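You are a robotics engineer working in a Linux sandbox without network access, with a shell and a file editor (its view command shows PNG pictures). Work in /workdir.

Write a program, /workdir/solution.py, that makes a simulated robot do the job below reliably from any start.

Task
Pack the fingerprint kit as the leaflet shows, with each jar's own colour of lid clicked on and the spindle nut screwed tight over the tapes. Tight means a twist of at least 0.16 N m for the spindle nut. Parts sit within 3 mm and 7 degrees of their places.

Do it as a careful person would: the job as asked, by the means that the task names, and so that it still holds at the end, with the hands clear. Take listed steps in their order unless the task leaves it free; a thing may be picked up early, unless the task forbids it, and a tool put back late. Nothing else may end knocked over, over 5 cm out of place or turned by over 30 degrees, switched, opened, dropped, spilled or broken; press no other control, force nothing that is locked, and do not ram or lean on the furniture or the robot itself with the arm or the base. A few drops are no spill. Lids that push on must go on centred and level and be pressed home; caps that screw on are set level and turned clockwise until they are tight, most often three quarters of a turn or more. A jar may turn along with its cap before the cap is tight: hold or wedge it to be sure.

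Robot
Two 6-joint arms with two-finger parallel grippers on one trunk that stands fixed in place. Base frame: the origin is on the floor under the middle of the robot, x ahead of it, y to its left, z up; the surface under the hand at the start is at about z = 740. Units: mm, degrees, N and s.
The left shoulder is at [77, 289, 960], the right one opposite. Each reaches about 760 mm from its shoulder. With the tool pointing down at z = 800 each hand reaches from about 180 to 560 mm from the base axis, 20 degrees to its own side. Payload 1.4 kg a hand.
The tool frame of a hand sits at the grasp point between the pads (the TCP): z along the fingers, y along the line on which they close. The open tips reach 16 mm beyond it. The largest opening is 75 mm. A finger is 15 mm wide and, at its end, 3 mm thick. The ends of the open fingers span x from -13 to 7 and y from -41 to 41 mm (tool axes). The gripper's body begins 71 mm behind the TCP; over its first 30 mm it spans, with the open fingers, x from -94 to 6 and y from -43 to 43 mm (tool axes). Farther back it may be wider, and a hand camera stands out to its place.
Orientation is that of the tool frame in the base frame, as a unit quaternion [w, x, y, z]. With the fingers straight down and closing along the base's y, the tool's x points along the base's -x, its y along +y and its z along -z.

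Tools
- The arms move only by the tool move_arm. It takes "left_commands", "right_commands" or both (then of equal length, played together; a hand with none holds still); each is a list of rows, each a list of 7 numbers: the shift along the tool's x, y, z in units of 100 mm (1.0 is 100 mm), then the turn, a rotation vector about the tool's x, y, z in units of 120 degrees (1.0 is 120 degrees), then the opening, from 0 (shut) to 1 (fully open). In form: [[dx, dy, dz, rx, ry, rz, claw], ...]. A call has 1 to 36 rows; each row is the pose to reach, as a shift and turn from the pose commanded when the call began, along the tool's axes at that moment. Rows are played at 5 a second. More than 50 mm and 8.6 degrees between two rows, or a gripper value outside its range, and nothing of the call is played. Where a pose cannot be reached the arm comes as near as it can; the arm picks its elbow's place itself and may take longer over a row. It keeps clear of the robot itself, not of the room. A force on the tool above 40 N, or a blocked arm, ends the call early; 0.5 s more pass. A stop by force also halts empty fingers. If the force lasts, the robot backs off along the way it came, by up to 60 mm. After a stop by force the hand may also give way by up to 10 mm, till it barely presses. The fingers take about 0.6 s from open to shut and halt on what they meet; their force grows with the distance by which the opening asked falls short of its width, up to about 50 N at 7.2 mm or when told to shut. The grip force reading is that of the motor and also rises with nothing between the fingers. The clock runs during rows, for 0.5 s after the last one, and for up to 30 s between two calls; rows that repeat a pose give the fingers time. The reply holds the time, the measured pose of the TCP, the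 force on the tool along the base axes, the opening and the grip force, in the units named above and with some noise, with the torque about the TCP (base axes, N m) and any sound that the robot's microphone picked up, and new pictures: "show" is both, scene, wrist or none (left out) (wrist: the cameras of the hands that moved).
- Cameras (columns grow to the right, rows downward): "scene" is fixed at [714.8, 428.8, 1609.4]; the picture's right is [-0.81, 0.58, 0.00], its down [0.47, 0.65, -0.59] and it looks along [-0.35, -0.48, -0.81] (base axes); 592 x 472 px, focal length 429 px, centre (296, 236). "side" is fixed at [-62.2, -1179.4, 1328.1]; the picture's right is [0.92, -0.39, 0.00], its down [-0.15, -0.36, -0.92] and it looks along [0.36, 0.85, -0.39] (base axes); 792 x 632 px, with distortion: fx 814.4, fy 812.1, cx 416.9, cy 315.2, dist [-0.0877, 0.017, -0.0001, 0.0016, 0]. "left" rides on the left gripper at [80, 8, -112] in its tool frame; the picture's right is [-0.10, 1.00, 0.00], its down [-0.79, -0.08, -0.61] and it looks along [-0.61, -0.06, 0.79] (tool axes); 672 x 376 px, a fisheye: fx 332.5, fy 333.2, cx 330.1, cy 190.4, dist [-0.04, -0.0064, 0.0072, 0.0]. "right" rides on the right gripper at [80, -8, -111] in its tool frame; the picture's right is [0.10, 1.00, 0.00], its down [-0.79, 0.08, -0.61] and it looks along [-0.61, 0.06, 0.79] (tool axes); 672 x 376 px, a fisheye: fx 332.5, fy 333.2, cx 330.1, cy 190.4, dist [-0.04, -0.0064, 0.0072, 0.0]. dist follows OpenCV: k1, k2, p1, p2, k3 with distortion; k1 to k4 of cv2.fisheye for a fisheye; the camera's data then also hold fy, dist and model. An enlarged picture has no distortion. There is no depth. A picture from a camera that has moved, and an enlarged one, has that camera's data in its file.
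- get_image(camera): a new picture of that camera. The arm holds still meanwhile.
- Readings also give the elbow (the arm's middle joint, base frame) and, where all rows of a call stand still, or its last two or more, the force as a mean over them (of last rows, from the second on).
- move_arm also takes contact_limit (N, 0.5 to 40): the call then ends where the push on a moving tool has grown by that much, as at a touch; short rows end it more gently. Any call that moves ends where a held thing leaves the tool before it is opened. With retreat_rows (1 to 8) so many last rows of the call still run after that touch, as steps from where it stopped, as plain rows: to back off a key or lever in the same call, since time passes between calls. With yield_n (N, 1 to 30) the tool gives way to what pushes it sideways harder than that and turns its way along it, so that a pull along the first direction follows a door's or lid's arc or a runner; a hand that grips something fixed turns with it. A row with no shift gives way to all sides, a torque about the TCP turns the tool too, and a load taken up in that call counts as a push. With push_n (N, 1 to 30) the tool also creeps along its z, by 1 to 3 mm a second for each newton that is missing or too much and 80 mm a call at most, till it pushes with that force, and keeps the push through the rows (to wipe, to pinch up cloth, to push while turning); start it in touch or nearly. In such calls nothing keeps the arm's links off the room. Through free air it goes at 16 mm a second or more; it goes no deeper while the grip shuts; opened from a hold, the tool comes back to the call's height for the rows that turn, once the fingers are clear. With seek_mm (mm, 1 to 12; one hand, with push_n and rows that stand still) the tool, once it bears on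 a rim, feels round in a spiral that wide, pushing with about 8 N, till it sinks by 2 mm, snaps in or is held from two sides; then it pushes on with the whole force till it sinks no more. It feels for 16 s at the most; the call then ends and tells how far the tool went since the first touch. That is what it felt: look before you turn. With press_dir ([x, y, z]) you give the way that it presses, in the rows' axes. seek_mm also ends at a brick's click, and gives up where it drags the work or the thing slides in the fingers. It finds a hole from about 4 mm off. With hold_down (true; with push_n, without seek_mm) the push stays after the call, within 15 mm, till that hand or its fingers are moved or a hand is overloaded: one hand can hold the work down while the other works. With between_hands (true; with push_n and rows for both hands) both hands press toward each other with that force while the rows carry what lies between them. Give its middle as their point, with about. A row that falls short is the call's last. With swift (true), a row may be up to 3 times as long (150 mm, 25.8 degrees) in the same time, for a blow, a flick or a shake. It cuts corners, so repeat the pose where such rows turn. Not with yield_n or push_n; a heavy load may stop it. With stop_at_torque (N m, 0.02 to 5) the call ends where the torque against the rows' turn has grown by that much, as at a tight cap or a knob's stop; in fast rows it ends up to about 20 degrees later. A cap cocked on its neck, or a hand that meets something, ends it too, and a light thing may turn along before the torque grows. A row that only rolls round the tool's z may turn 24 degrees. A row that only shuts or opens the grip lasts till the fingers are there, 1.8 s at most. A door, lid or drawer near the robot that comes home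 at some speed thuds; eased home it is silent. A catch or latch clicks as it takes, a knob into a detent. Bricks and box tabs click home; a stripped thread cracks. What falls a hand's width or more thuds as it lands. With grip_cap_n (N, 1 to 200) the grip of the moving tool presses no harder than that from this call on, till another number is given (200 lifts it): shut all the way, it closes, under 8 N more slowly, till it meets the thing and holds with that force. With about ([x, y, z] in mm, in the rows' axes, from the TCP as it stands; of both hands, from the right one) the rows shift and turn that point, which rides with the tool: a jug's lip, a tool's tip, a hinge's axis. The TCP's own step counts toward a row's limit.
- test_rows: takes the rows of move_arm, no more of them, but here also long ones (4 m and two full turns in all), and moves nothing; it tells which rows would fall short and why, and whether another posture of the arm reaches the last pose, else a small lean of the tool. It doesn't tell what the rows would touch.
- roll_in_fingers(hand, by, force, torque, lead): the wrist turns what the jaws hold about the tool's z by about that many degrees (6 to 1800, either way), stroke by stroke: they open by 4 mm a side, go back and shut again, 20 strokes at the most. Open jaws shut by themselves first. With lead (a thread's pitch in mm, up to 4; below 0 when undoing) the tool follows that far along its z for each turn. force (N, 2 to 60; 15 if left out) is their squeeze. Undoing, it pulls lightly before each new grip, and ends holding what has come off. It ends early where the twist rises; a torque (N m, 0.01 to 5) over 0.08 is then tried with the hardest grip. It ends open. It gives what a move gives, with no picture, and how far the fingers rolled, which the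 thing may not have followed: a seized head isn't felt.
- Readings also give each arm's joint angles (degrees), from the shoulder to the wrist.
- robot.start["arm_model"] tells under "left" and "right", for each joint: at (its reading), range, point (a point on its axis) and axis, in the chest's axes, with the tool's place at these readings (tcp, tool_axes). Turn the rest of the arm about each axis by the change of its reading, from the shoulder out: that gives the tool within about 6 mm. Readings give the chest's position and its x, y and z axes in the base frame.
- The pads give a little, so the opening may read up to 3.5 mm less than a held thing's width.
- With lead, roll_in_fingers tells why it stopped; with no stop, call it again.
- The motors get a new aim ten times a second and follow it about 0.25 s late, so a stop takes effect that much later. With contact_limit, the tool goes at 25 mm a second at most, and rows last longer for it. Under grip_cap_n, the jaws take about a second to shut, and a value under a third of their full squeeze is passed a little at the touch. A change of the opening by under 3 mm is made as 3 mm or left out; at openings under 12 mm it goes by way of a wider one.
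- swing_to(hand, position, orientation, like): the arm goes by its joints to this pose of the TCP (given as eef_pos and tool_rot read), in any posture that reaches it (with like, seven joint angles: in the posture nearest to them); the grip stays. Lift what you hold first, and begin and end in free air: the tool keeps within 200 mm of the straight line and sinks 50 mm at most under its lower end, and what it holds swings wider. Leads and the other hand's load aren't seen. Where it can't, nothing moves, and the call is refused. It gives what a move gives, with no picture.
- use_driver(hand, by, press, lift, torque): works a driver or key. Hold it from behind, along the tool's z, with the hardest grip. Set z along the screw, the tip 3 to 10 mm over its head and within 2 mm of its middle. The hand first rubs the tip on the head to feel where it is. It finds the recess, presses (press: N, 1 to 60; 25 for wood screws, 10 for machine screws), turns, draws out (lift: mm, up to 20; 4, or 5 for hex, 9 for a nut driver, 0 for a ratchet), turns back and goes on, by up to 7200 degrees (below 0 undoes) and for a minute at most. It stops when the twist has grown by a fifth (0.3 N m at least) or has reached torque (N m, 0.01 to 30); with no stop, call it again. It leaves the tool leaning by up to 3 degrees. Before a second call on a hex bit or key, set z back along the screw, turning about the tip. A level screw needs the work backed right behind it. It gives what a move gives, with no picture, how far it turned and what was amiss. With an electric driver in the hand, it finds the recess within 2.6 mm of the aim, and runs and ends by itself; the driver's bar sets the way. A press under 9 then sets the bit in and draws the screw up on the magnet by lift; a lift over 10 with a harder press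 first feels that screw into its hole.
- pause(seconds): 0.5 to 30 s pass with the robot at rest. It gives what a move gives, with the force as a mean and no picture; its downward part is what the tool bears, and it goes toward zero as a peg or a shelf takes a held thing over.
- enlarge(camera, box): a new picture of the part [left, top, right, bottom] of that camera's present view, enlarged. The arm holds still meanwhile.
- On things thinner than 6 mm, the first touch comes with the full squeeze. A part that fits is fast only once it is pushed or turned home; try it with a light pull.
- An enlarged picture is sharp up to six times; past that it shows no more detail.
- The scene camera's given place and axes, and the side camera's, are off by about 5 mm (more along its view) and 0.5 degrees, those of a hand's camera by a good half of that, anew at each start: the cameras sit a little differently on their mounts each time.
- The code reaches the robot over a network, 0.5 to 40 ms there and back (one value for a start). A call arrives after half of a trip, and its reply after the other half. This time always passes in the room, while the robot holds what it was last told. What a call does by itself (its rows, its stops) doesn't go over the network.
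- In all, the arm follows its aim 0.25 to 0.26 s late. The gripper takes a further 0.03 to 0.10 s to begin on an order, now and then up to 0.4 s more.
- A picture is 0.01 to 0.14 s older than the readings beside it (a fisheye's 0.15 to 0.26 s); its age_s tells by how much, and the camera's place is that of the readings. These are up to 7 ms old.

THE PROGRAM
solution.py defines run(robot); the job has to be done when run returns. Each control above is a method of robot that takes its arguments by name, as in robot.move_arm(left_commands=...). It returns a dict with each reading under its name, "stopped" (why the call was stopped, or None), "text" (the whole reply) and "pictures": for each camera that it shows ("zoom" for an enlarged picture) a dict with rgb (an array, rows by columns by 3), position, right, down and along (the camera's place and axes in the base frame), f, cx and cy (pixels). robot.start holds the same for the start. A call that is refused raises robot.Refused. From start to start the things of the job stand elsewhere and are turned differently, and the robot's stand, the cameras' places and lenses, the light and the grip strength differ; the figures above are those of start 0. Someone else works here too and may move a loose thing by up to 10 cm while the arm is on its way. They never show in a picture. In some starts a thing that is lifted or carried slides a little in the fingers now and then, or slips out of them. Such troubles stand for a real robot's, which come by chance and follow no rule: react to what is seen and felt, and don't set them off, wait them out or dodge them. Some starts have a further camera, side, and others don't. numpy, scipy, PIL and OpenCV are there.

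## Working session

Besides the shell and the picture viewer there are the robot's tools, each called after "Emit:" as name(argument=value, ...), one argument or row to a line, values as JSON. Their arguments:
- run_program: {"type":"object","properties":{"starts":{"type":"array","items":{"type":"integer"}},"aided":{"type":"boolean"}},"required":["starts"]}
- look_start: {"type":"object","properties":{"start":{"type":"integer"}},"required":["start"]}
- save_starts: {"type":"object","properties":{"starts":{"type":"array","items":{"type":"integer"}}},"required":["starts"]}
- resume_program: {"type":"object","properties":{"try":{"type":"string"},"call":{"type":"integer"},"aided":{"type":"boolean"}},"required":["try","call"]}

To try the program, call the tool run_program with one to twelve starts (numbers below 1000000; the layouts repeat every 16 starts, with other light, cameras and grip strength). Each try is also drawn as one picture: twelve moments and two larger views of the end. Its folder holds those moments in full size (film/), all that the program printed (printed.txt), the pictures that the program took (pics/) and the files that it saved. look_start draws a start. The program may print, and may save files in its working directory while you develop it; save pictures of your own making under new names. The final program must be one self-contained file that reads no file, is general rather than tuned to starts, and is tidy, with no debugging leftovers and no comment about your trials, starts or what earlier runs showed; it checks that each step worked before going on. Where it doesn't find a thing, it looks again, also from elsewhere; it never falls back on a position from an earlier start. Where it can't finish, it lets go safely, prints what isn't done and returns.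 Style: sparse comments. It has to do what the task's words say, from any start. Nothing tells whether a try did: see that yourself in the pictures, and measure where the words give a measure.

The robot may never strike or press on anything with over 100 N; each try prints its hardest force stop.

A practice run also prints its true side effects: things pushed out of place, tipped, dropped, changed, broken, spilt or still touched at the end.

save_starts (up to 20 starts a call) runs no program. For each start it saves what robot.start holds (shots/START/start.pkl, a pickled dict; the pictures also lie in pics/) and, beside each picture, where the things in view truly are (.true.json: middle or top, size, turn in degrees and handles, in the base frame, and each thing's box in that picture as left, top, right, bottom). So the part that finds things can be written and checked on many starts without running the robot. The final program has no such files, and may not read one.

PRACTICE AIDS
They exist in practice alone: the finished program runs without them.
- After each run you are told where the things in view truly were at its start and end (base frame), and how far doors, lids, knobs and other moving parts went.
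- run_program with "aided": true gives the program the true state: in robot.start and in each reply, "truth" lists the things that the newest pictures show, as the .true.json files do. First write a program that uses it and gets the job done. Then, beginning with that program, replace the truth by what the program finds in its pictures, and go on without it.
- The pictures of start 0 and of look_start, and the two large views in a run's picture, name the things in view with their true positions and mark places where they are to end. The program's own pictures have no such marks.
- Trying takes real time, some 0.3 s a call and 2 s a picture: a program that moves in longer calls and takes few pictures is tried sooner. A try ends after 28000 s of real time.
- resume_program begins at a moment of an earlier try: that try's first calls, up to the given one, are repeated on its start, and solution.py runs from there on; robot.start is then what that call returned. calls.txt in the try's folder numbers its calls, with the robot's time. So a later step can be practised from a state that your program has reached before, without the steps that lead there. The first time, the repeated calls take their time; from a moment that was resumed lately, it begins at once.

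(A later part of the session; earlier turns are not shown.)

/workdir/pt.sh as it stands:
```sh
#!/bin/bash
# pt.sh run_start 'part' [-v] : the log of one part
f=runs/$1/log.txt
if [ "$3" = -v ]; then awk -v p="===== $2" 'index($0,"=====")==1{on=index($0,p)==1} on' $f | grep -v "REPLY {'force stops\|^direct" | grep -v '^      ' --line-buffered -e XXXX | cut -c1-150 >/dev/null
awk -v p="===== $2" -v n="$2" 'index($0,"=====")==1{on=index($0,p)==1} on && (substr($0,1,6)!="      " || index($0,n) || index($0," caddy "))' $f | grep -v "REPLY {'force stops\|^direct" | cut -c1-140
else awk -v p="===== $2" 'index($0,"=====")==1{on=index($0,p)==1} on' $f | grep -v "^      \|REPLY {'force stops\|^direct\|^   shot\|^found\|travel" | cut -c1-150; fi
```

```bash
cd /workdir && sed -i "s/REPLY {'force stops/REPLY {'stops so/g" pt.sh && ./pt.sh 032_start115 'wand' | head -32; ./pt.sh 032_start116 'torch' | grep -v 'lower '; ./pt.sh 032_start119 'outer brush' | grep -v 'colour'
```

```text
===== wand 235.72
plan wand 1.54 left Grip(width=15.8, tips=80, heading=None) pitch -5.00 heading 24.00 site None q [10.27 49.62 66.52 68.94 89.22 31.9 ]
    lower [-0.79  0.11 -2.04] dq [ 0.31  0.66  3.29 -3.91  0.    0.  ] err [ 0.   -0.24 -0.14  0.19 -0.03 -0.09]
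    lower [ 0.25  0.19 -2.15] dq [ 0.02  1.25  4.57 -6.24  0.    0.  ] err [ 0.08 -0.59  0.51 -0.29 -0.02  0.03]
  off [-0.51 -0.01  2.12 -0.49  0.07 -0.06]
  gripped 15.00
  in hand [ 1.13  0.03  3.9   0.07 -0.59  0.  ] 15.00
  bring 1 1.34 -147.67 [ 51.89  49.15  66.11  64.43  97.32 -98.16]
  align [ 2.74 -3.74 44.75] 1.03 +- [0.31 0.16 0.97 0.13 0.2  0.81] force [-6.5  6.9 -2.5]
    lower [-2.04  1.01 -2.47] dq [-0.04  0.93  0.76 -1.29  0.95  0.  ] err [ 0.22  0.12 -0.66  0.51  0.6  -0.01]
  align [ 0.32 -2.07 28.92] 0.54 +- [0.38 0.14 1.26 0.14 0.2  0.91] force [-1.7  2.5  1. ]
    lower [1.28 2.55 0.09] dq [-0.22  1.34 -1.52  0.69  0.    0.  ] err [ 0.25  0.52 -0.9   0.4  -0.11  0.09]
    lower [ 0.1   4.89 -3.71] dq [ 0.34 -0.01  1.74 -2.04  0.    0.  ] err [ 0.05  0.02 -0.95  0.59 -0.29 -0.04]
    lower [-0.45  1.74 -1.66] dq [ 0.19  0.1   1.75 -1.8   0.    0.  ] err [ 0.07 -0.5   0.43 -0.34 -0.03 -0.02]
    lower [-0.63  2.48 -3.31] dq [ 0.09 -0.39  2.14 -2.02  0.    0.  ] err [ 0.18 -0.28 -0.22  0.16 -0.02  0.2 ]
  entered [-2.84  3.58 14.26] 14 force [ 4.6 -6.4  5.2]
  align [ 1.11 -2.68 16.94] 3.65 +- [0.59 0.23 1.05 0.22 0.52 0.99] force [ 4.6 -6.4  5.2]
  watched [ 1.11 -2.7  16.93]
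  down [-12.71  22.29  10.31] force [ 3.9 -1.9 10.4]
  seated False True [-12.71  22.29  10.31] 5.07 caddy [362.57 -90.84 774.18]
  colour -0.04
FAILURE wand it did not stay in its place
plan wand 4.42 right Grip(width=15.8, tips=80, heading=None) pitch 30.00 heading 11.94 site None q [17.9  48.5  67.63 38.52 92.84  4.05]
FAILURE wand it is not where it was seen
plan wand 3.60 right Grip(width=15.8, tips=80, heading=None) pitch 25.00 heading 11.94 site None q [16.37 48.01 67.81 42.54 91.54  2.83]
FAILURE wand it is not where it was seen
plan wand 2.57 right Grip(width=15.8, tips=80, heading=None) pitch -5.00 heading -96.11 site None q [  9.3   52.8   62.3   59.65  81.18 103.28]
  colour -0.12
FAILURE wand it is not where it was seen
plan wand 4.42 right Grip(width=15.8, tips=80, heading=None) pitch 30.00 heading 11.95 site None q [18.05 48.61 67.44 38.69 93.    4.01]
FAILURE wand it is not where it was seen
plan wand 4.42 right Grip(width=15.8, tips=80, heading=None) pitch 30.00 heading 11.98 site None q [18.11 48.68 67.28 38.91 93.66  3.87]
===== torch 97.05
plan torch 0.80 right Grip(width=28.8, tips=64, heading=None) pitch -5.00 heading -12.00 site None q [-17.84  27.84 109.66  50.62  90.53  -2.34]
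  off [-2.43 -1.02 -1.1   0.3  -0.2   0.28]
  gripped 28.20
  in hand [-2.21  2.69 -0.02  1.48 -0.07  0.23] 28.20
  bring 1 0.31 85.48 [ 40.29  50.78  66.24  68.    93.14 -41.91]
  align [-1.17 -0.54 45.48] 0.69 +- [0.15 0.08 0.3  0.08 0.12 0.81] force [ 3.6  3.2 -0.2]
  align [-0.94 -3.34 33.74] 0.69 +- [0.16 0.08 0.3  0.07 0.12 0.91] force [3.  2.8 0.8]
  entered [-3.37 -2.45 19.64] 14 force [-1.2  0.2  8.1]
  align [ 1.45 -5.43 21.77] 4.53 +- [0.18 0.09 0.34 0.1  0.15 0.99] force [-1.2  0.2  8.1]
  RIM
  align [-0.77 -6.09 45.21] 0.34 +- [0.15 0.08 0.27 0.07 0.12 0.99] force [-7.9 -7.3 -1.9]
  align [-1.23 -2.46 32.39] 0.14 +- [0.15 0.08 0.24 0.06 0.11 0.99] force [ 6.4  6.  -0.4]
  entered [-3.85 -3.24 20.41] 14 force [4.2 5.  7.7]
  align [-6.54 -1.5  23.34] 1.50 +- [0.29 0.16 0.39 0.14 0.21 1.07] force [4.2 5.  7.7]
  RIM
  align [ 7.67 -8.22 46.03] 5.30 +- [0.24 0.11 0.32 0.09 0.17 1.13] force [-3.4 -2.1 -2.4]
  align [ 0.87 -5.33 39.04] 2.76 +- [0.15 0.09 0.33 0.1  0.14 1.2 ] force [-7.2 -6.9 -1.8]
  entered [ 2.44 -7.08 21.16] 14 force [-0.3  0.2  5.8]
  align [ 3.72 -7.52 22.12] 3.34 +- [0.17 0.09 0.35 0.1  0.15 1.27] force [-0.3  0.2  5.8]
  RIM
  align [ 2.05 -4.66 44.05] 4.02 +- [0.13 0.08 0.27 0.07 0.11 1.26] force [-5.9 -4.1 -2. ]
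  align [ 2.53 -4.08 34.55] 3.26 +- [0.13 0.08 0.26 0.09 0.12 1.26] force [-8.  -7.5 -1.9]
  entered [ 0.18 -0.09 15.44] 14 force [-8.4 -7.7 -0.8]
  align [-0.67  0.49 15.97] 1.50 +- [0.32 0.11 0.3  0.08 0.22 1.32] force [-8.4 -7.7 -0.8]
  down [ 1.91 -1.3  -0.01] force [-0.7 -0.3  4.9]
  seated True False [ 7.6   1.11 -1.08] 4.88 caddy [444.24 -47.93 773.96]
FAILURE torch it does not sit right
plan torch 0.46 right Grip(width=28.8, tips=64, heading=None) pitch -0.00 heading 60.89 site None q [ 35.66  50.72  65.42  66.48  86.47 -21.8 ]
  colour 0.27
  colour 0.34
  off [ 0.63 -1.09  1.2   0.43 -2.37 -0.22]
  gripped 28.10
  in hand [-3.16  2.04  0.61  1.53  2.77 -0.27] 28.10
  bring 1 0.21 37.50 [34.16 48.1  70.02 61.34 88.42  0.25]
  align [-3.49 -0.26 40.12] 2.18 +- [0.15 0.12 0.24 0.11 0.12 0.71] force [2.5 1.5 1.5]
  align [ 1.05 -2.83 31.71] 2.37 +- [0.14 0.11 0.23 0.11 0.12 0.71] force [ 2.1 -0.5  0.1]
  entered [-2.26 -0.63  9.4 ] 14 force [-4.3 -0.7 -2.3]
  align [ 0.62 -2.05  9.71] 3.70 +- [0.45 0.3  0.3  0.18 0.25 0.82] force [-4.3 -0.7 -2.3]
  watched [-0.14 -0.76 10.22]
  down [ 2.2   0.42 -1.37] force [-5.  -2.7  6.9]
  seated True False [ 1.98 -2.28 -0.74] 1.60 caddy [445.42 -47.33 773.98]
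===== outer brush 88.00
plan outer brush 7.81 left Grip(width=24, tips=112, heading=None) pitch 40.00 heading 0.00 site None q [  7.67   8.79 127.42   6.59  94.72   9.14]
    lower [-1.03  1.28 -0.42] dq [ 0.33  1.74  3.16 -5.46  0.    0.  ] err [ 0.18  0.11 -0.2  -0.18  0.08 -0.02]
    lower [-0.88  1.16 -1.34] dq [ 0.14  3.64  4.1  -8.05  0.    0.  ] err [ 0.25 -0.08 -0.14 -0.08  0.01 -0.01]
  off [ 1.49  1.16  0.46  0.02  0.25 -0.44]
  gripped 22.80
  in hand [ 0.59 -0.57  2.43 -0.03  0.16 -0.46] 22.80
  bring 1 4.13 -58.68 [60.24 51.23 59.57 30.44 90.11  5.  ]
  align [ 2.21 -1.99 50.07] 0.53 +- [0.81 0.18 0.31 0.11 0.44 1.39] force [-5.3 10.8 -2.1]
  watched [ 3.45 -1.45 50.18]
    lower [-1.28  4.41 -3.2 ] dq [ 0.29 -1.09  5.93 -5.84  0.    0.  ] err [ 0.11  0.5  -1.05  0.29 -0.01 -0.08]
  align [ 5.01 -0.43 31.62] 0.66 +- [0.71 0.16 0.23 0.1  0.38 1.44] force [ 6.  -8.7 -0.9]
  watched [ 4.07 -0.68 31.65]
    lower [-1.78  2.42 -0.4 ] dq [ 0.22  0.69  0.41 -1.4   0.    0.  ] err [-0.05  0.36 -0.94  0.18 -0.07 -0.09]
    lower [-1.94  3.06 -1.99] dq [-0.    0.52  0.11 -0.61  0.    0.  ] err [-0.02  0.19 -0.6   0.    0.04  0.  ]
    lower [-1.6   3.87 -1.35] dq [ 0.04  0.14  1.39 -1.65  0.    0.  ] err [ 0.06  0.01 -0.04 -0.59 -0.01 -0.02]
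    lower [-1.4   2.96 -1.57] dq [ 0.02  0.34  0.73 -1.2   0.    0.  ] err [-0.05  0.19 -0.71  0.13 -0.05  0.02]
  entered [-6.79 -2.96 18.76] 14 force [-1.   2.5  3.7]
  align [ 5.04  1.98 22.03] 4.96 +- [1.05 0.2  0.2  0.13 0.55 1.87] force [-1.   2.5  3.7]
  watched [ 3.13  1.48 22.05]
  RIM
  align [ 6.39  3.11 42.26] 2.05 +- [0.97 0.19 0.22 0.12 0.51 2.2 ] force [ 4.9 -7.2 -0.7]
  watched [ 4.19  2.1  41.88]
    lower [-0.92  1.59 -1.61] dq [-0.03  0.13  1.95 -3.1   0.    0.  ] err [-0.07  0.08 -0.42  0.11 -0.07 -0.  ]
  align [ 1.58  0.72 33.71] 0.43 +- [0.87 0.16 0.17 0.11 0.45 2.23] force [-2.4  2.3  0.5]
  watched [ 1.43  1.03 34.09]
    lower [-0.66  1.18  0.71] dq [-0.03  0.72  0.92 -1.76  0.    0.  ] err [ 0.04  0.21 -0.43  0.08  0.02 -0.03]
  entered [-7.85 -3.55 19.48] 14 force [-1.   1.8  5. ]
  align [ 1.8   0.52 21.52] 3.47 +- [1.1  0.18 0.17 0.12 0.67 2.54] force [-1.   1.8  5. ]
  watched [ 2.8   1.34 21.96]
  RIM
  align [ 1.82  1.25 44.84] 0.51 +- [1.22 0.4  0.7  0.12 0.67 2.57] force [ 4.7 -7.8 -0.7]
  watched [ 2.52  1.35 43.58]
    lower [-1.54  0.89  1.23] dq [ 0.04  0.46  1.7  -2.84  0.   -0.52] err [-0.01 -0.05  0.31 -0.75 -0.08 -0.1 ]
  align [ 1.76 -0.33 36.41] 0.23 +- [0.66 0.32 0.49 0.08 0.27 2.56] force [0.2 0.3 3.3]
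  watched [ 1.94 -0.16 36.15]
    lower [-1.43  1.83 -0.13] dq [-0.01  0.86  1.35 -2.47  0.    0.  ] err [ 0.    0.28 -0.34 -0.18  0.    0.01]
    lower [-0.79  1.1   1.67] dq [ 0.06  0.53  0.48 -1.2   0.    0.  ] err [-0.08  0.11 -0.04 -0.3  -0.09 -0.05]
  entered [-6.43 -4.5  19.37] 14 force [-0.3  0.   4.7]
  align [ 2.57 -1.57 21.68] 3.08 +- [1.22 0.21 0.18 0.12 0.67 2.84] force [-0.3  0.   4.7]
  watched [ 3.27 -0.88 22.02]
  RIM
  align [ 0.63  0.74 45.68] 0.17 +- [0.75 0.4  0.68 0.09 0.29 2.82] force [ 3.9 -7.7 -0.7]
  watched [ 1.9   1.45 44.52]
    lower [-1.44  0.38 -0.4 ] dq [-0.06  0.48  1.95 -3.01  0.    0.  ] err [ 0.05 -0.1  -0.06 -0.17  0.33 -0.01]
  align [ 2.24  1.99 34.68] 0.30 +- [0.69 0.33 0.53 0.08 0.27 2.81] force [ 0.1 -0.1  1.7]
  watched [ 2.05  2.82 34.8 ]
    lower [ 0.18  0.9  -1.91] dq [-0.21  1.01  0.85 -2.06  0.    0.  ] err [ 0.01 -0.18  0.02 -0.06 -0.03 -0.01]
  entered [-4.75 -2.88 19.87] 14 force [-0.2  0.8  3.8]
  align [ 1.72 -0.32 19.93] 1.76 +- [1.39 0.42 0.63 0.13 0.68 2.78] force [-0.2  0.8  3.8]
  watched [ 1.43  0.28 21.29]
  RIM
  align [-0.68 -0.34 47.11] 0.34 +- [0.73 0.36 0.62 0.09 0.29 2.74] force [ 4.1 -6.3 -2.1]
  watched [ 1.03 -0.48 44.9 ]
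    lower [0.91 1.04 1.24] dq [ 0.52  0.83  1.15 -2.1   0.79  0.  ] err [-0.03  0.14 -0.38  0.37 -0.11 -0.03]
  align [ 1.37  0.91 36.23] 0.24 +- [0.72 0.4  0.55 0.08 0.29 2.73] force [0.8 0.6 3.1]
  watched [ 0.62  0.49 36.79]
    lower [-0.08  0.09 -0.67] dq [ 0.16  1.33  0.45 -1.5   0.    0.  ] err [-0.02 -0.03 -0.16  0.23 -0.1  -0.03]
  entered [ 0.14  1.5  13.06] 14 force [0.5 0.1 1.5]
  align [-1.55 -0.   13.8 ] 1.11 +- [1.28 0.21 0.16 0.12 0.66 2.98] force [0.5 0.1 1.5]
  watched [-0.41  0.5  13.81]
  down [-1.84  0.1   0.03] force [-2.1  3.7  3.5]
  seated True False [-1.81 -0.02 -0.1 ] 0.34 caddy [375.35 -83.46 774.06]
```

```bash
cd /workdir; wc -l src/*.py; ls runs | tail -20
```

```text
  202 src/a_geom.py
  163 src/b_shapes.py
  167 src/c1_track.py
   99 src/c2_detect.py
  221 src/d_arm.py
  211 src/e_world.py
  135 src/f_survey.py
  160 src/g_plan.py
  302 src/h_job.py
 1660 total
023_start34
023_start50
024_start2
024_start3
025_start2
026_start0
026_start2
027_start0
028_start0
029_start0
030_start0
031_start2
032_start112
032_start113
032_start114
032_start115
032_start116
032_start117
032_start118
032_start119
```

```bash
cd /workdir; cat src/h_job.py
```

```text
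from g_plan import *
#MAIN


# ---------------------------------------------------------------- the job

SLIP = np.array([1.5, 0.6, 1.5, 0.4, 2.5, 0.4])
SEATED = [0.7, 0.7, 1.5, 1.0, 1.0, 1.0]
PECKS = np.vstack([np.zeros((2, 3)), 1.6 * circle(5), 3.2 * circle(6)])
TIGHT = 0.24


def centred(T, part):
    """A part's pose in the tool's frame, once the fingers have squared it up between them."""
    up = unit(T[:3, 2] * [1, 0, 1])
    side = unit(T[:3, 1] - up * (up @ T[:3, 1])) if part.is_round else max(Y, -Y, np.cross(up, Y), np.cross(Y, up), key=lambda v: v @ T[:3, 1])
    return pose(T[:3, 3] * [1, 0, 1], np.c_[np.cross(side, up), side, up])


class Packer(Planner):
    def reach_for(self, part, plan):
        """Brings the open fingers around a part, looking twice on the way down."""
        arm = plan.arm
        target = lambda height: raised(part.pose @ plan.grasp, height)
        for other in self.arms:
            if other is not arm:
                self.park(other)
        lift = hover_height(part, plan.grip)
        self.travel(arm, target(lift), min(OPEN, plan.grip.width + SPARE))
        for height, tolerance in ((lift - 20, np.inf), (0, 1.5)):
            fit = self.look(arm, part, [[5, 5, 0, 0, 0, 0 if part.is_round else 5]])[part]
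            if not (part.done or fit.good and (fit.share > 0.7 or self.shows(arm, part))):
                part.lose()
                raise Failure('it is not where it was seen')
            arm.lower(target(height), PAD, tolerance)

    def close(self, plan, force):
        plan.arm.grip(0, force)
        log('  gripped', plan.arm.width)  #DBG
        if abs(plan.arm.width - plan.grip.width) > 5:
            raise Failure('the fingers did not close on it')

    def take(self, part, plan):
        arm = plan.arm
        self.reach_for(part, plan)
        log('  off', to_twist(inverse(part.pose @ plan.grasp) @ arm.pose))  #DBG
        self.close(plan, part.kind.squeeze)
        part.origin = part.pose
        part.put(arm.pose @ centred(inverse(arm.pose) @ part.pose, part), [1, 0.4, 0.7, 0.7, 0.7, 0.7], arm)
        arm.load = part
        arm.rise(30)
        self.check_load(arm)
        log('  in hand', to_twist(plan.grasp @ part.local(self.belief.mean)), arm.width)  #DBG

    def check_load(self, arm):
        """Measures how the part sits in the fingers."""
        part = arm.load
        if arm.width < 6:
            raise Failure('it has slipped out of the fingers')
        self.belief.loosen(part.block, 0.12 * SLIP)
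        fits = self.look(arm, part, [SLIP, 3 * SLIP])
        if not fits[part].good:
            log('  NOT SEEN in hand')  #DBG
            self.belief.loosen(part.block, 0.5 * SLIP)
        return fits

    def holding(self, arm, T):
        """The tool pose that puts the held part at this pose."""
        return T @ inverse(arm.load.local(self.belief.mean))

    def foot(self, arm):
        return arm.load.local(self.belief.mean)[:3, 3]

    def seat(self, part):
        return self.caddy.pose @ part.seat

    def offset(self, part):
        return (inverse(self.seat(part)) @ part.pose)[:3, 3]

    def bring(self, arm, seat, entry):
        """Carries the held part to over a seat; returns the tool's pose by the part's height over that seat."""
        part = arm.load
        turns = spin(Z, np.arange(0, 360, 6.0 if part.is_round else 180))
        for spare in (1, 4, 8):
            costs = self.rate(arm, self.holding(arm, raised(seat() @ turns, spare)), arm.width + SPARE, entry + 25, self.obstacles(arm, part))
            if np.isfinite(costs.min()):
                break
        else:
            raise Failure('its place is out of reach')
        turn = turns[costs.argmin()]
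        target = lambda height: self.holding(arm, raised(seat() @ turn, height))
        log('  bring', spare, costs.min(), heading_of(target(0)), arm.solve(target(0)))  #DBG
        self.travel(arm, target(entry + 26 + 12 * (part.kind.shape is TAPE)))
        return target

    def release(self, plan, parent):
        arm, part = plan.arm, plan.arm.load
        resting = part.pose
        arm.grip(arm.width + SPARE)
        arm.load = None
        part.put(resting, SEATED, parent)
        arm.rise(hover_height(part, plan.grip))
        return self.look(arm, part, [[2, 2, 8, 3, 3, 0]])[part]

    def set_down(self, plan):
        arm, part = plan.arm, plan.arm.load
        entry = DEPTH if plan.site[2, 3] > TABLE + 3 else 0
        target = self.bring(arm, lambda: plan.site, entry)
        for height in (entry + 10, -1):
            self.check_load(arm)
            arm.slide(target(height), self.foot(arm), step=6)
        self.release(plan, None)
        rest = plan.site @ spin(Z, yaw_of(inverse(plan.site) @ part.pose))
        part.stand(pose([*part.pose[:2, 3], rest[2, 3]], rest[:3, :3]), 1.5)

    def align(self, arm):
        """Looks at the held part over the caddy, with the fixed cameras too where the hand's own leaves doubt."""
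        part = arm.load
        fits = [self.check_load(arm)[self.caddy]]
        spread = np.diag(self.belief.predict(lambda x: inverse(self.caddy.locate(x)) @ part.locate(x))[1])
        log('  align', self.offset(part), lean_of(part.pose), '+-', np.sqrt(spread), 'force', arm.force)  #DBG
        if spread[:2].sum() > 0.25 or not fits[0].good:
            fits += [seen[self.caddy] for seen in self.watch(part.pose[:3, 3] + 25 * Z, 220)]
            log('  watched', self.offset(part))  #DBG
        if any(fit.amiss for fit in fits) and not any(fit.good for fit in fits):
            raise Failure('the caddy is not where it was seen')

    def enter(self, arm, target):
        """Lowers the held part into the mouth of its seat, trying all around where it lands on the rim."""
        part, entry = arm.load, arm.load.kind.entry
        for aside in pose(PECKS):
            for height, tolerance in ((entry + 13, np.inf), (entry + 3, 1.5)):
                self.align(arm)
                arm.lower(aside @ target(height), self.foot(arm), tolerance)
            arm.slide(aside @ target(entry - 8), self.foot(arm), step=3)
            log('  entered', self.offset(part), entry - 8, 'force', arm.force)  #DBG
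            self.align(arm)
            if part.kind is NUTS and self.offset(part)[2] > entry - 4:
                arm.seek()
                self.align(arm)
            if self.offset(part)[2] < entry - 4:
                return
            log('  RIM')  #DBG
            arm.slide(target(entry + 24))
        raise Failure('it does not go in')

    def press(self, arm):
        lid, rest = arm.load, arm.aim
        arm.heard = ''
        for force in (14, 22, 29, 35):
            arm.bear(-force * Z, point=self.foot(arm), rows=3, hold=2)
            log('  press', force, self.offset(lid), lean_of(lid.pose), arm.force, arm.torque)  #DBG
            if 'snap' in arm.heard:
                break
        arm.send(np.linspace(arm.aim, rest, 4)[1:], hold=2)
        if 'snap' not in arm.heard:
            self.check_load(arm)
            if self.offset(lid)[2] > 1.2:
                raise Failure('it did not click')

    def start_thread(self, arm, target):
        seat = self.seat(arm.load)
        poses = seat @ spin(-Z, np.arange(0, 91, 5.0)) @ inverse(seat) @ target(self.offset(arm.load)[2] - 1)
        usable = np.isfinite(self.rate(arm, poses, arm.width + SPARE, 30, self.obstacles(arm, arm.load))).cumprod().sum()
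        log('  first stroke', 5 * usable - 5)  #DBG
        if usable > 1:
            arm.twist(poses[:usable], TIGHT)

    def insert(self, plan):
        arm, part = plan.arm, plan.arm.load
        target = self.bring(arm, lambda: self.seat(part), part.kind.entry)
        self.enter(arm, target)
        if part.kind is LIDS:
            self.press(arm)
        elif part.kind is NUTS:
            self.start_thread(arm, target)
        else:
            arm.slide(target(-2), self.foot(arm), step=5)
            log('  down', self.offset(part), 'force', arm.force)  #DBG
        part.done = part.kind in (LIDS, NUTS)
        fit = self.release(plan, self.caddy)
        log('  seated', fit.good, fit.amiss, self.offset(part), lean_of(part.pose), 'caddy', self.caddy.pose[:3, 3])  #DBG
        if not part.done and fit.amiss and not self.shows(arm, part):
            part.lose()
            raise Failure('it did not stay in its place')
        if not part.done and (abs(self.offset(part)).max() > 3.5 or lean_of(part.pose) > 6):
            raise Failure('it does not sit right')
        part.done = True

    def tighten(self, nut):
        """Turns the nut clockwise, stroke by stroke, till it is down and its torque stops the hand twice."""
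        plan, sweep = self.plan_strokes(nut)
        arm, stops = plan.arm, 0
        self.reach_for(nut, plan)
        grasp = spin(Z, yaw_of(inverse(self.seat(nut)) @ nut.pose)) @ plan.grasp
        tool = lambda angles: raised(self.seat(nut), self.offset(nut)[2] - 0.5) @ spin(-Z, angles) @ grasp
        for _ in range(int(3000 / sweep) + 4):
            low = self.offset(nut)[2] < 1
            self.close(plan, 50 if low else 20)
            stopped = arm.twist(tool(np.linspace(0, sweep, int(sweep / (2.5 if low else 7)) + 2)[1:]), TIGHT)
            log('  stroke', self.offset(nut), 'head', heading_of(arm.pose), 'T', arm.torque, 'w', arm.width, arm.heard)  #DBG
            stops = stops + 1 if stopped else 0
            arm.grip(plan.grip.width + SPARE)
            if stops >= (2 if low else 4):
                break
            turned = sweep / 2 + wrap(heading_of(tool(sweep / 2)) - heading_of(arm.pose))
            arm.follow(arm.solve(tool(np.linspace(turned, 0, 12)[1:])), hold=1)
            self.belief.loosen(nut.block, [0, 0, 0.4, 0, 0, 0])
            if self.look(arm, nut, [[2, 2, 3, 3, 3, 0]])[self.caddy].amiss:
                raise Failure('the caddy is not where it was seen')
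        arm.rise(hover_height(nut, plan.grip))
        if not (low and stops >= 2):
            raise Failure('it does not screw down tight')
        return True

    @property
    def carrier(self):
        return next((arm for arm in self.arms if arm.load), None)

    def withdraw(self, arm):
        arm.sync()
        if arm.load:
            arm.grip(0, arm.load.kind.squeeze)
            if arm.width < 6:
                arm.load.lose()
                arm.load = None
        if arm.pose[2, 3] < 925:
            if not arm.load:
                arm.grip(max(arm.opening, arm.width + SPARE))
            arm.rise(60)

    def take_stock(self):
        for arm in self.arms:
            self.withdraw(arm)
        if self.carrier:
            self.check_caddy(self.fixed_shots() + [(self.carrier, self.snap(self.carrier))])
        else:
            self.survey()
        self.unsure = False

    def attempt(self, step, part, tries):
        """Repeats a step till it says that it is done, and takes stock after each failure."""
        for _ in range(tries):
            try:
                if self.unsure:
                    self.take_stock()
                if step(part):
                    return True
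            except (Failure, self.robot.Refused) as failure:
                log('FAILURE', part.name, failure)  #DBG
                self.dump()  #DBG
                print(f'{part.name}: {failure}')
                self.unsure = True
        return False

    def put_back(self, part):
        if self.carrier:
            sites = [part.origin, *self.free_sites(part)]
            self.set_down(self.way._replace(site=sites[np.clip(self.setbacks - 3, 0, len(sites) - 1)]))
        return True

    def pack(self, part):
        """Moves a part to its seat or to a site on the way; after two failures with it in hand, it is put back."""
        if not part.known:
            raise Failure('it is not to be seen')
        if not (part.done or self.carrier):
            self.way, self.setbacks = self.plan(part), 0
            self.take(part, self.way)
        if self.carrier:
            self.setbacks += 1
            if self.setbacks > 2:
                self.put_back(part)
            elif self.way.site is not None:
                self.set_down(self.way)
            else:
                self.insert(self.way)
        return part.done

    def work(self):
        """Packs all parts in order; returns what is left undone."""
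        self.unsure, undone = True, []
        for part in self.parts.values():
            log('=====', part.name, time.process_time()); self.dump() if self.caddy.known else 0  #DBG
            if self.carrier or part.support in undone or not self.attempt(self.pack, part, 8):
                undone.append(part.name)
                self.attempt(self.put_back, part, 3)
            elif part.kind is NUTS and not self.attempt(self.tighten, part, 3):
                undone.append(f'{part.name} (not tight)')
        return undone


def run(robot):
    packer = Packer(robot)
    undone = packer.work()
    for arm in packer.arms:
        try:
            packer.withdraw(arm)
            if not arm.load:
                packer.park(arm)
        except (Failure, robot.Refused) as failure:
            print(f'{arm.name} hand: {failure}')
    print('Not done: ' + ', '.join(undone) if undone else 'The kit is packed.')
```

```bash
cd /workdir; cat src/d_arm.py
```

```text
from c2_detect import *
#MAIN


# ---------------------------------------------------------------- the arms

FRICTION = np.array([0.04, 0.3, 0.15, 0.55, 0.4, 0.45])
STIFFNESS = np.array([5.2, 6.1, 4.5, 0.38, 0.18, 0.16])
BACKLASH = np.array([0.137, 0.055, 0.015, 0.08, 0.04, 0.04])
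SAG = np.array([0, 0.035, 0.045, 0.3, 0.6, 0])
WANDER = np.array([0.05, 0.06, 0.06, 0.09, 0.09, 0.09])
FOOTING = np.array([0, 0, -3, 0, -1.0, 0])
PARKED = np.array([-35, -35, 115, 70, 90, 0], float)
OPEN = 75.0
FINGER = np.array([  # spheres: x, z, radius
    (5, 14.5, 1.5), (-0.5, 14.5, 1.5), (-6, 10, 2), (5, 8, 2), (-12, 4, 2.3), (4.5, 1, 2.5), (-4, 2, 2.5), (-19, -3, 2.8),
    (4, -7, 3.2), (-8, -8, 3), (-25, -11, 3.5), (3.5, -15, 4), (-10, -17, 4), (-33, -21, 5), (2, -24, 5.5), (-15, -27, 6),
    (-42, -31, 7), (0, -35, 8), (-20, -38, 8.5), (-55, -42, 8), (-3, -48, 11), (-25, -52, 11), (-48, -52, 10), (-68, -49, 9),
    (-86, -51, 9)])
HAND = np.vstack([grid(range(-84, 0, 20), (-33, -11, 11, 33), [-70], [11]), grid([-44], [0], (-100, -130, -160), [30]),
                  grid(range(0, 70, 15), [0], [-120], [9]), (-85, 0, -95, 18), (85, 0, -115, 18)])
LIMBS = {1: grid([0], [0], range(135, 270, 65), [42]), 2: np.c_[between((0, 0, 30), (245, 0, 60), 5), np.full(5, 36)],
         3: np.array([(0, 0, 0, 38), (50, 0, -74, 38), (78, 0, -74, 34)])}


def moved(T, spheres):
    points = apply(T, spheres[:, :3])
    return np.concatenate([points, np.broadcast_to(spheres[:, 3:], points.shape[:-1] + (1,))], -1)


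def limb_spheres(side, q):
    frames = links(side, q)
    return np.concatenate([moved(frames[i], spheres) for i, spheres in LIMBS.items()], -2)


def hand_spheres(side, opening):
    x, z, radius = FINGER.T
    hand = HAND + np.outer(HAND[:, 0] >= 0, [0, 8 * side, 0, 0])
    return np.vstack([np.c_[x, sign * (opening / 2 + radius), z, radius] for sign in (1, -1)] + [hand])


class Arm:
    """Moves one arm, and learns how its true pose differs from what its motors read."""

    def __init__(self, robot, belief, name):
        self.robot, self.belief, self.name, self.side = robot, belief, name, SIDES[name]
        self.errors = belief.add(np.r_[0.8, 0.7, 0.7, 3.5, 3, 3, 0.02 + BACKLASH / 4, 0.03 + SAG / 4])
        self.wander = belief.add(WANDER)
        self.base = belief.add([13, 7, 4, 0.3, 0.5, 0.5])
        self.mount = belief.add([3, 3, 3, 0.3, 0.3, 0.3])
        self.lens = np.array([80, 8 * self.side, -112.0])
        self.leads = np.array([-FRICTION, FRICTION])
        self.play, self.q, self.opening, self.load, self.heard = np.zeros(6), None, OPEN, None, ''
        self.read(robot.start)
        self.command, self.synced = forward(self.side, self.q), False

    def read(self, reply, path=()):
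        get = lambda key: np.array(reply[f'{self.name}_{key}'])
        q = get('joint angles')[[0, 1, 3, 4, 5, 6]]
        T, turn = forward(self.side, q), Rotation.from_quat(np.roll(get('tool_rot'), -1))
        miss = np.r_[get('eef_pos') - T[:3, 3], (turn * Rotation.from_matrix(T[:3, :3].T)).as_rotvec(degrees=True)]
        rates = jacobian(self.side, q) * np.repeat([np.pi / 180, 1], 3)[:, None]
        q = q + np.linalg.solve(rates.T @ rates + np.eye(6), rates.T @ miss)
        if self.q is not None:
            steps = np.diff(np.vstack([self.q, *path, q]), axis=0)
            for step in steps:
                self.play = np.clip(self.play + step / 0.15, -1, 1)
            self.belief.fade(self.wander, np.exp(-abs(steps).sum(0) / 10 - abs(steps).sum() / 100), WANDER)
        self.q, self.width = q, float(get('gripper_width'))
        self.force, self.torque = get('force'), get('ft_torque')
        self.heard += str(reply.get('heard') or '')
        self.clock = reply['clock']  #DBG

    def offsets(self, x, q):
        """True joint angles less their readings: zero errors, play, sag, and a shift of the arm's foot that fades at full stretch."""
        *frames, tool = links(self.side, q)
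        reach = np.hypot(*np.moveaxis(np.array(frames + [tool])[..., :2, 3] - shoulder(self.side)[:2], -1, 0))
        hand = (reach[4] + reach[6]) / 2
        weight = np.stack([0 * hand, 11 * reach[2] + 9 * reach[3] + 13 * hand - 33 * reach[1],
                           9 * (reach[3] - reach[2]) + 13 * (hand - reach[2]), 12 * (hand - reach[3]),
                           700 * np.cos(np.radians(q[..., 4])), 0 * hand], -1) / 1000
        zero, play, sag = np.split(x[..., self.errors], 3, -1)
        nudge = pose(shoulder(self.side)) @ from_twist(0.01 * (FOOTING + x[..., self.base])) @ pose(-shoulder(self.side))
        shift = 100 * (backward(self.side, nudge @ tool) - q)
        shift *= 8.6 / np.maximum(abs(shift).max(-1, keepdims=True), 8.6)
        return zero + (play - BACKLASH) * self.play + (sag + SAG) * weight + shift + x[..., self.wander]

    def locate(self, x, q=None):
        q = self.q if q is None else q
        return forward(self.side, q + self.offsets(x, q))

    def camera(self, x, picture):
        mount = pose(self.lens) @ from_twist(x[..., self.mount]) @ pose(-self.lens)
        return self.locate(x) @ mount @ inverse(forward(self.side, self.q)) @ picture.nominal

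    @property
    def pose(self):
        return self.locate(self.belief.mean)

    def solids(self, whole=True):
        """What hides things from a camera; the hand's own sees only the fingers."""
        groups = [(self.pose, finger_shape(self.width).solids)]
        if whole:
            limbs = limb_spheres(self.side, backward(self.side, self.pose))
            spheres = np.vstack([limbs, moved(self.pose, hand_spheres(self.side, 0)[-10:])])
            groups.append((pose(), np.c_[spheres[:, [0, 1, 2, 3, 3, 3]], np.ones(len(spheres))]))
        return groups

    def solve(self, T):
        """The readings at which the tool truly has these poses."""
        q = true = backward(self.side, T)
        for _ in range(6):
            q = true - self.offsets(self.belief.mean, q)
        return q

    def send(self, path, opening=None, hold=0, **options):
        """Plays one row for each set of joint angles; returns the last reply."""
        self.opening = self.opening if opening is None else float(np.clip(opening, 0, OPEN))
        path = np.vstack([path] + [path[-1]] * hold)
        if not np.isfinite(path).all():
            raise Failure('a pose is out of reach')
        for part in np.array_split(path, (len(path) + 35) // 36):
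            poses = forward(self.side, part)
            rows = np.c_[to_twist(inverse(self.command) @ poses) / np.repeat([100, 120], 3), np.full(len(part), self.opening / OPEN)]
            reply = self.robot.move_arm(**{f'{self.name}_commands': rows.tolist()}, **options)
            extra = {k: v for k, v in reply.items() if v and not k.startswith(('left', 'right', 'chest', 'clock', 'pictures', 'text'))}; lines = [l for l in reply['text'].split('\n') if not l.startswith(('left', 'right', 'chest', 'clock'))]  #DBG
            if extra or lines: log('    REPLY', extra, lines)  #DBG
            if reply['stopped']:
                self.read(reply)
                self.command, self.synced = forward(self.side, self.q), False
                break
            self.read(reply, part[:-hold - 3])
            self.command = poses[-1]
        return reply

    @property
    def aim(self):
        return backward(self.side, self.command)

    def sync(self):
        """Makes the commanded pose known again after a stop, by commanding the present one."""
        if not self.synced:
            self.command = forward(self.side, self.q)
            quaternion = np.roll(Rotation.from_matrix(self.command[:3, :3]).as_quat(), 1)
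            self.read(self.robot.swing_to(hand=self.name, position=self.command[:3, 3].tolist(), orientation=quaternion.tolist(),
                                          like=np.insert(self.q, 2, 0).tolist()))
            self.synced = True

    def follow(self, *legs, speed=1.0, **options):
        """Runs through legs of joint angles, easing in and out, and leading each joint by its friction at the end."""
        rows = self.aim[None]
        for leg in legs:
            path = np.vstack([rows[-1], leg])
            if not np.isfinite(path).all():
                raise Failure('a pose is out of reach')
            path = np.vstack([np.linspace(a, b, 8, endpoint=False) for a, b in zip(path, path[1:])] + [path[-1]])
            poses = forward(self.side, path)
            steps = to_twist(inverse(poses[:-1]) @ poses[1:])
            clock = np.r_[0, np.cumsum(np.maximum(norm(steps[:, :3], axis=1) / 44, norm(steps[:, 3:], axis=1) / 7.2) / speed + 1e-6)]
            moments = easing(int(clock[-1]) + 3) * clock[-1]
            rows = np.vstack([rows, np.array([np.interp(moments, clock, joint) for joint in path.T]).T])
        rows[-1] += self.lead(rows[-1] - rows[-3])
        return self.send(rows[1:], **options)

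    def slide(self, T, point=np.zeros(3), step=12, hold=2, **options):
        """A straight move that brings a point of the tool to its place; wrist joints that are nearly right stay put."""
        start, goal = self.pose, self.solve(T)
        still = abs(goal - self.q) < [0, 0, 0, 0, 0.6, 0.6]
        near = self.locate(self.belief.mean, np.where(still, self.q, goal))
        way = to_twist(inverse(start) @ pose(locus(T, point) - locus(near, point)) @ near)
        count = int(max(norm(way[:3]), 5 * norm(way[3:])) / step) + 3 if np.isfinite(way).all() else 1
        path = self.solve(start @ from_twist(np.outer(easing(count), way)))
        self.goal = np.where(still, self.q, path[-1])
        return self.send(path + np.where(still, self.aim - path[-1], self.lead(path[-1] - self.q)), hold=hold, **options)

    def lead(self, change):
        share = np.clip(change / 0.06, -1, 1)
        return self.leads.mean(0) + share * (self.leads[1] - self.leads[0]) / 2

    def lower(self, T, point=np.zeros(3), tolerance=np.inf):
        """Comes down to a pose in free air, anew if it lands too far aside, and learns how far the joints trail."""
        for attempt in range(4):
            if attempt:
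                self.slide(raised(T, 8), point, hold=0)
            start = self.q
            if self.slide(T, point)['stopped']:
                raise Failure('the arm was stopped on its way down')
            for j in np.flatnonzero(abs(self.goal - start) > 0.4):
                self.leads[int(self.goal[j] > start[j]), j] += 0.2 * np.clip(self.goal[j] - self.q[j], -0.3, 0.3)
            miss = locus(self.pose, point) - locus(T, point)
            log('    lower', miss, 'dq', self.goal - start, 'err', self.goal - self.q)  #DBG
            if norm(miss[:2]) < tolerance and abs(miss[2]) < 2 * tolerance:
                break

    def bear(self, force=np.zeros(3), torque=np.zeros(3), point=np.zeros(3), rows=1, **options):
        """Aims each joint beyond its reading by as much as gives this force and torque at a point of the tool."""
        rates = jacobian(self.side, backward(self.side, self.pose))
        effort = rates.T @ np.r_[force / 1000, torque + np.cross(self.pose[:3, :3] @ point, force) / 1000]
        return self.send(np.linspace(self.aim, self.q + effort / STIFFNESS, rows + 1)[1:], **options)

    def rise(self, height):
        """Goes straight up, as far as the arm reaches."""
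        poses = raised(self.pose, np.arange(height, 0, -5))
        reachable = slack(self.solve(poses)) > min(0, slack(self.q)) - 1
        if reachable.any():
            self.slide(poses[reachable.argmax()])

    def seek(self):
        """Feels round for a hole under the held thing."""
        self.send(self.aim[None], hold=2, push_n=8, seek_mm=4, press_dir=(-self.command[2, :3]).tolist())
        self.synced = False
        self.sync()

    def twist(self, poses, torque):
        """Turns through the poses; returns whether the torque ended that early."""
        path = self.solve(poses)
        stopped = self.send(path + self.lead(path[-1] - path[-2]), hold=1, stop_at_torque=torque)['stopped']
        return 'torque' in (stopped or '')

    def grip(self, opening, force=200):
        self.send(self.aim[None], opening, hold=2, grip_cap_n=force)
```

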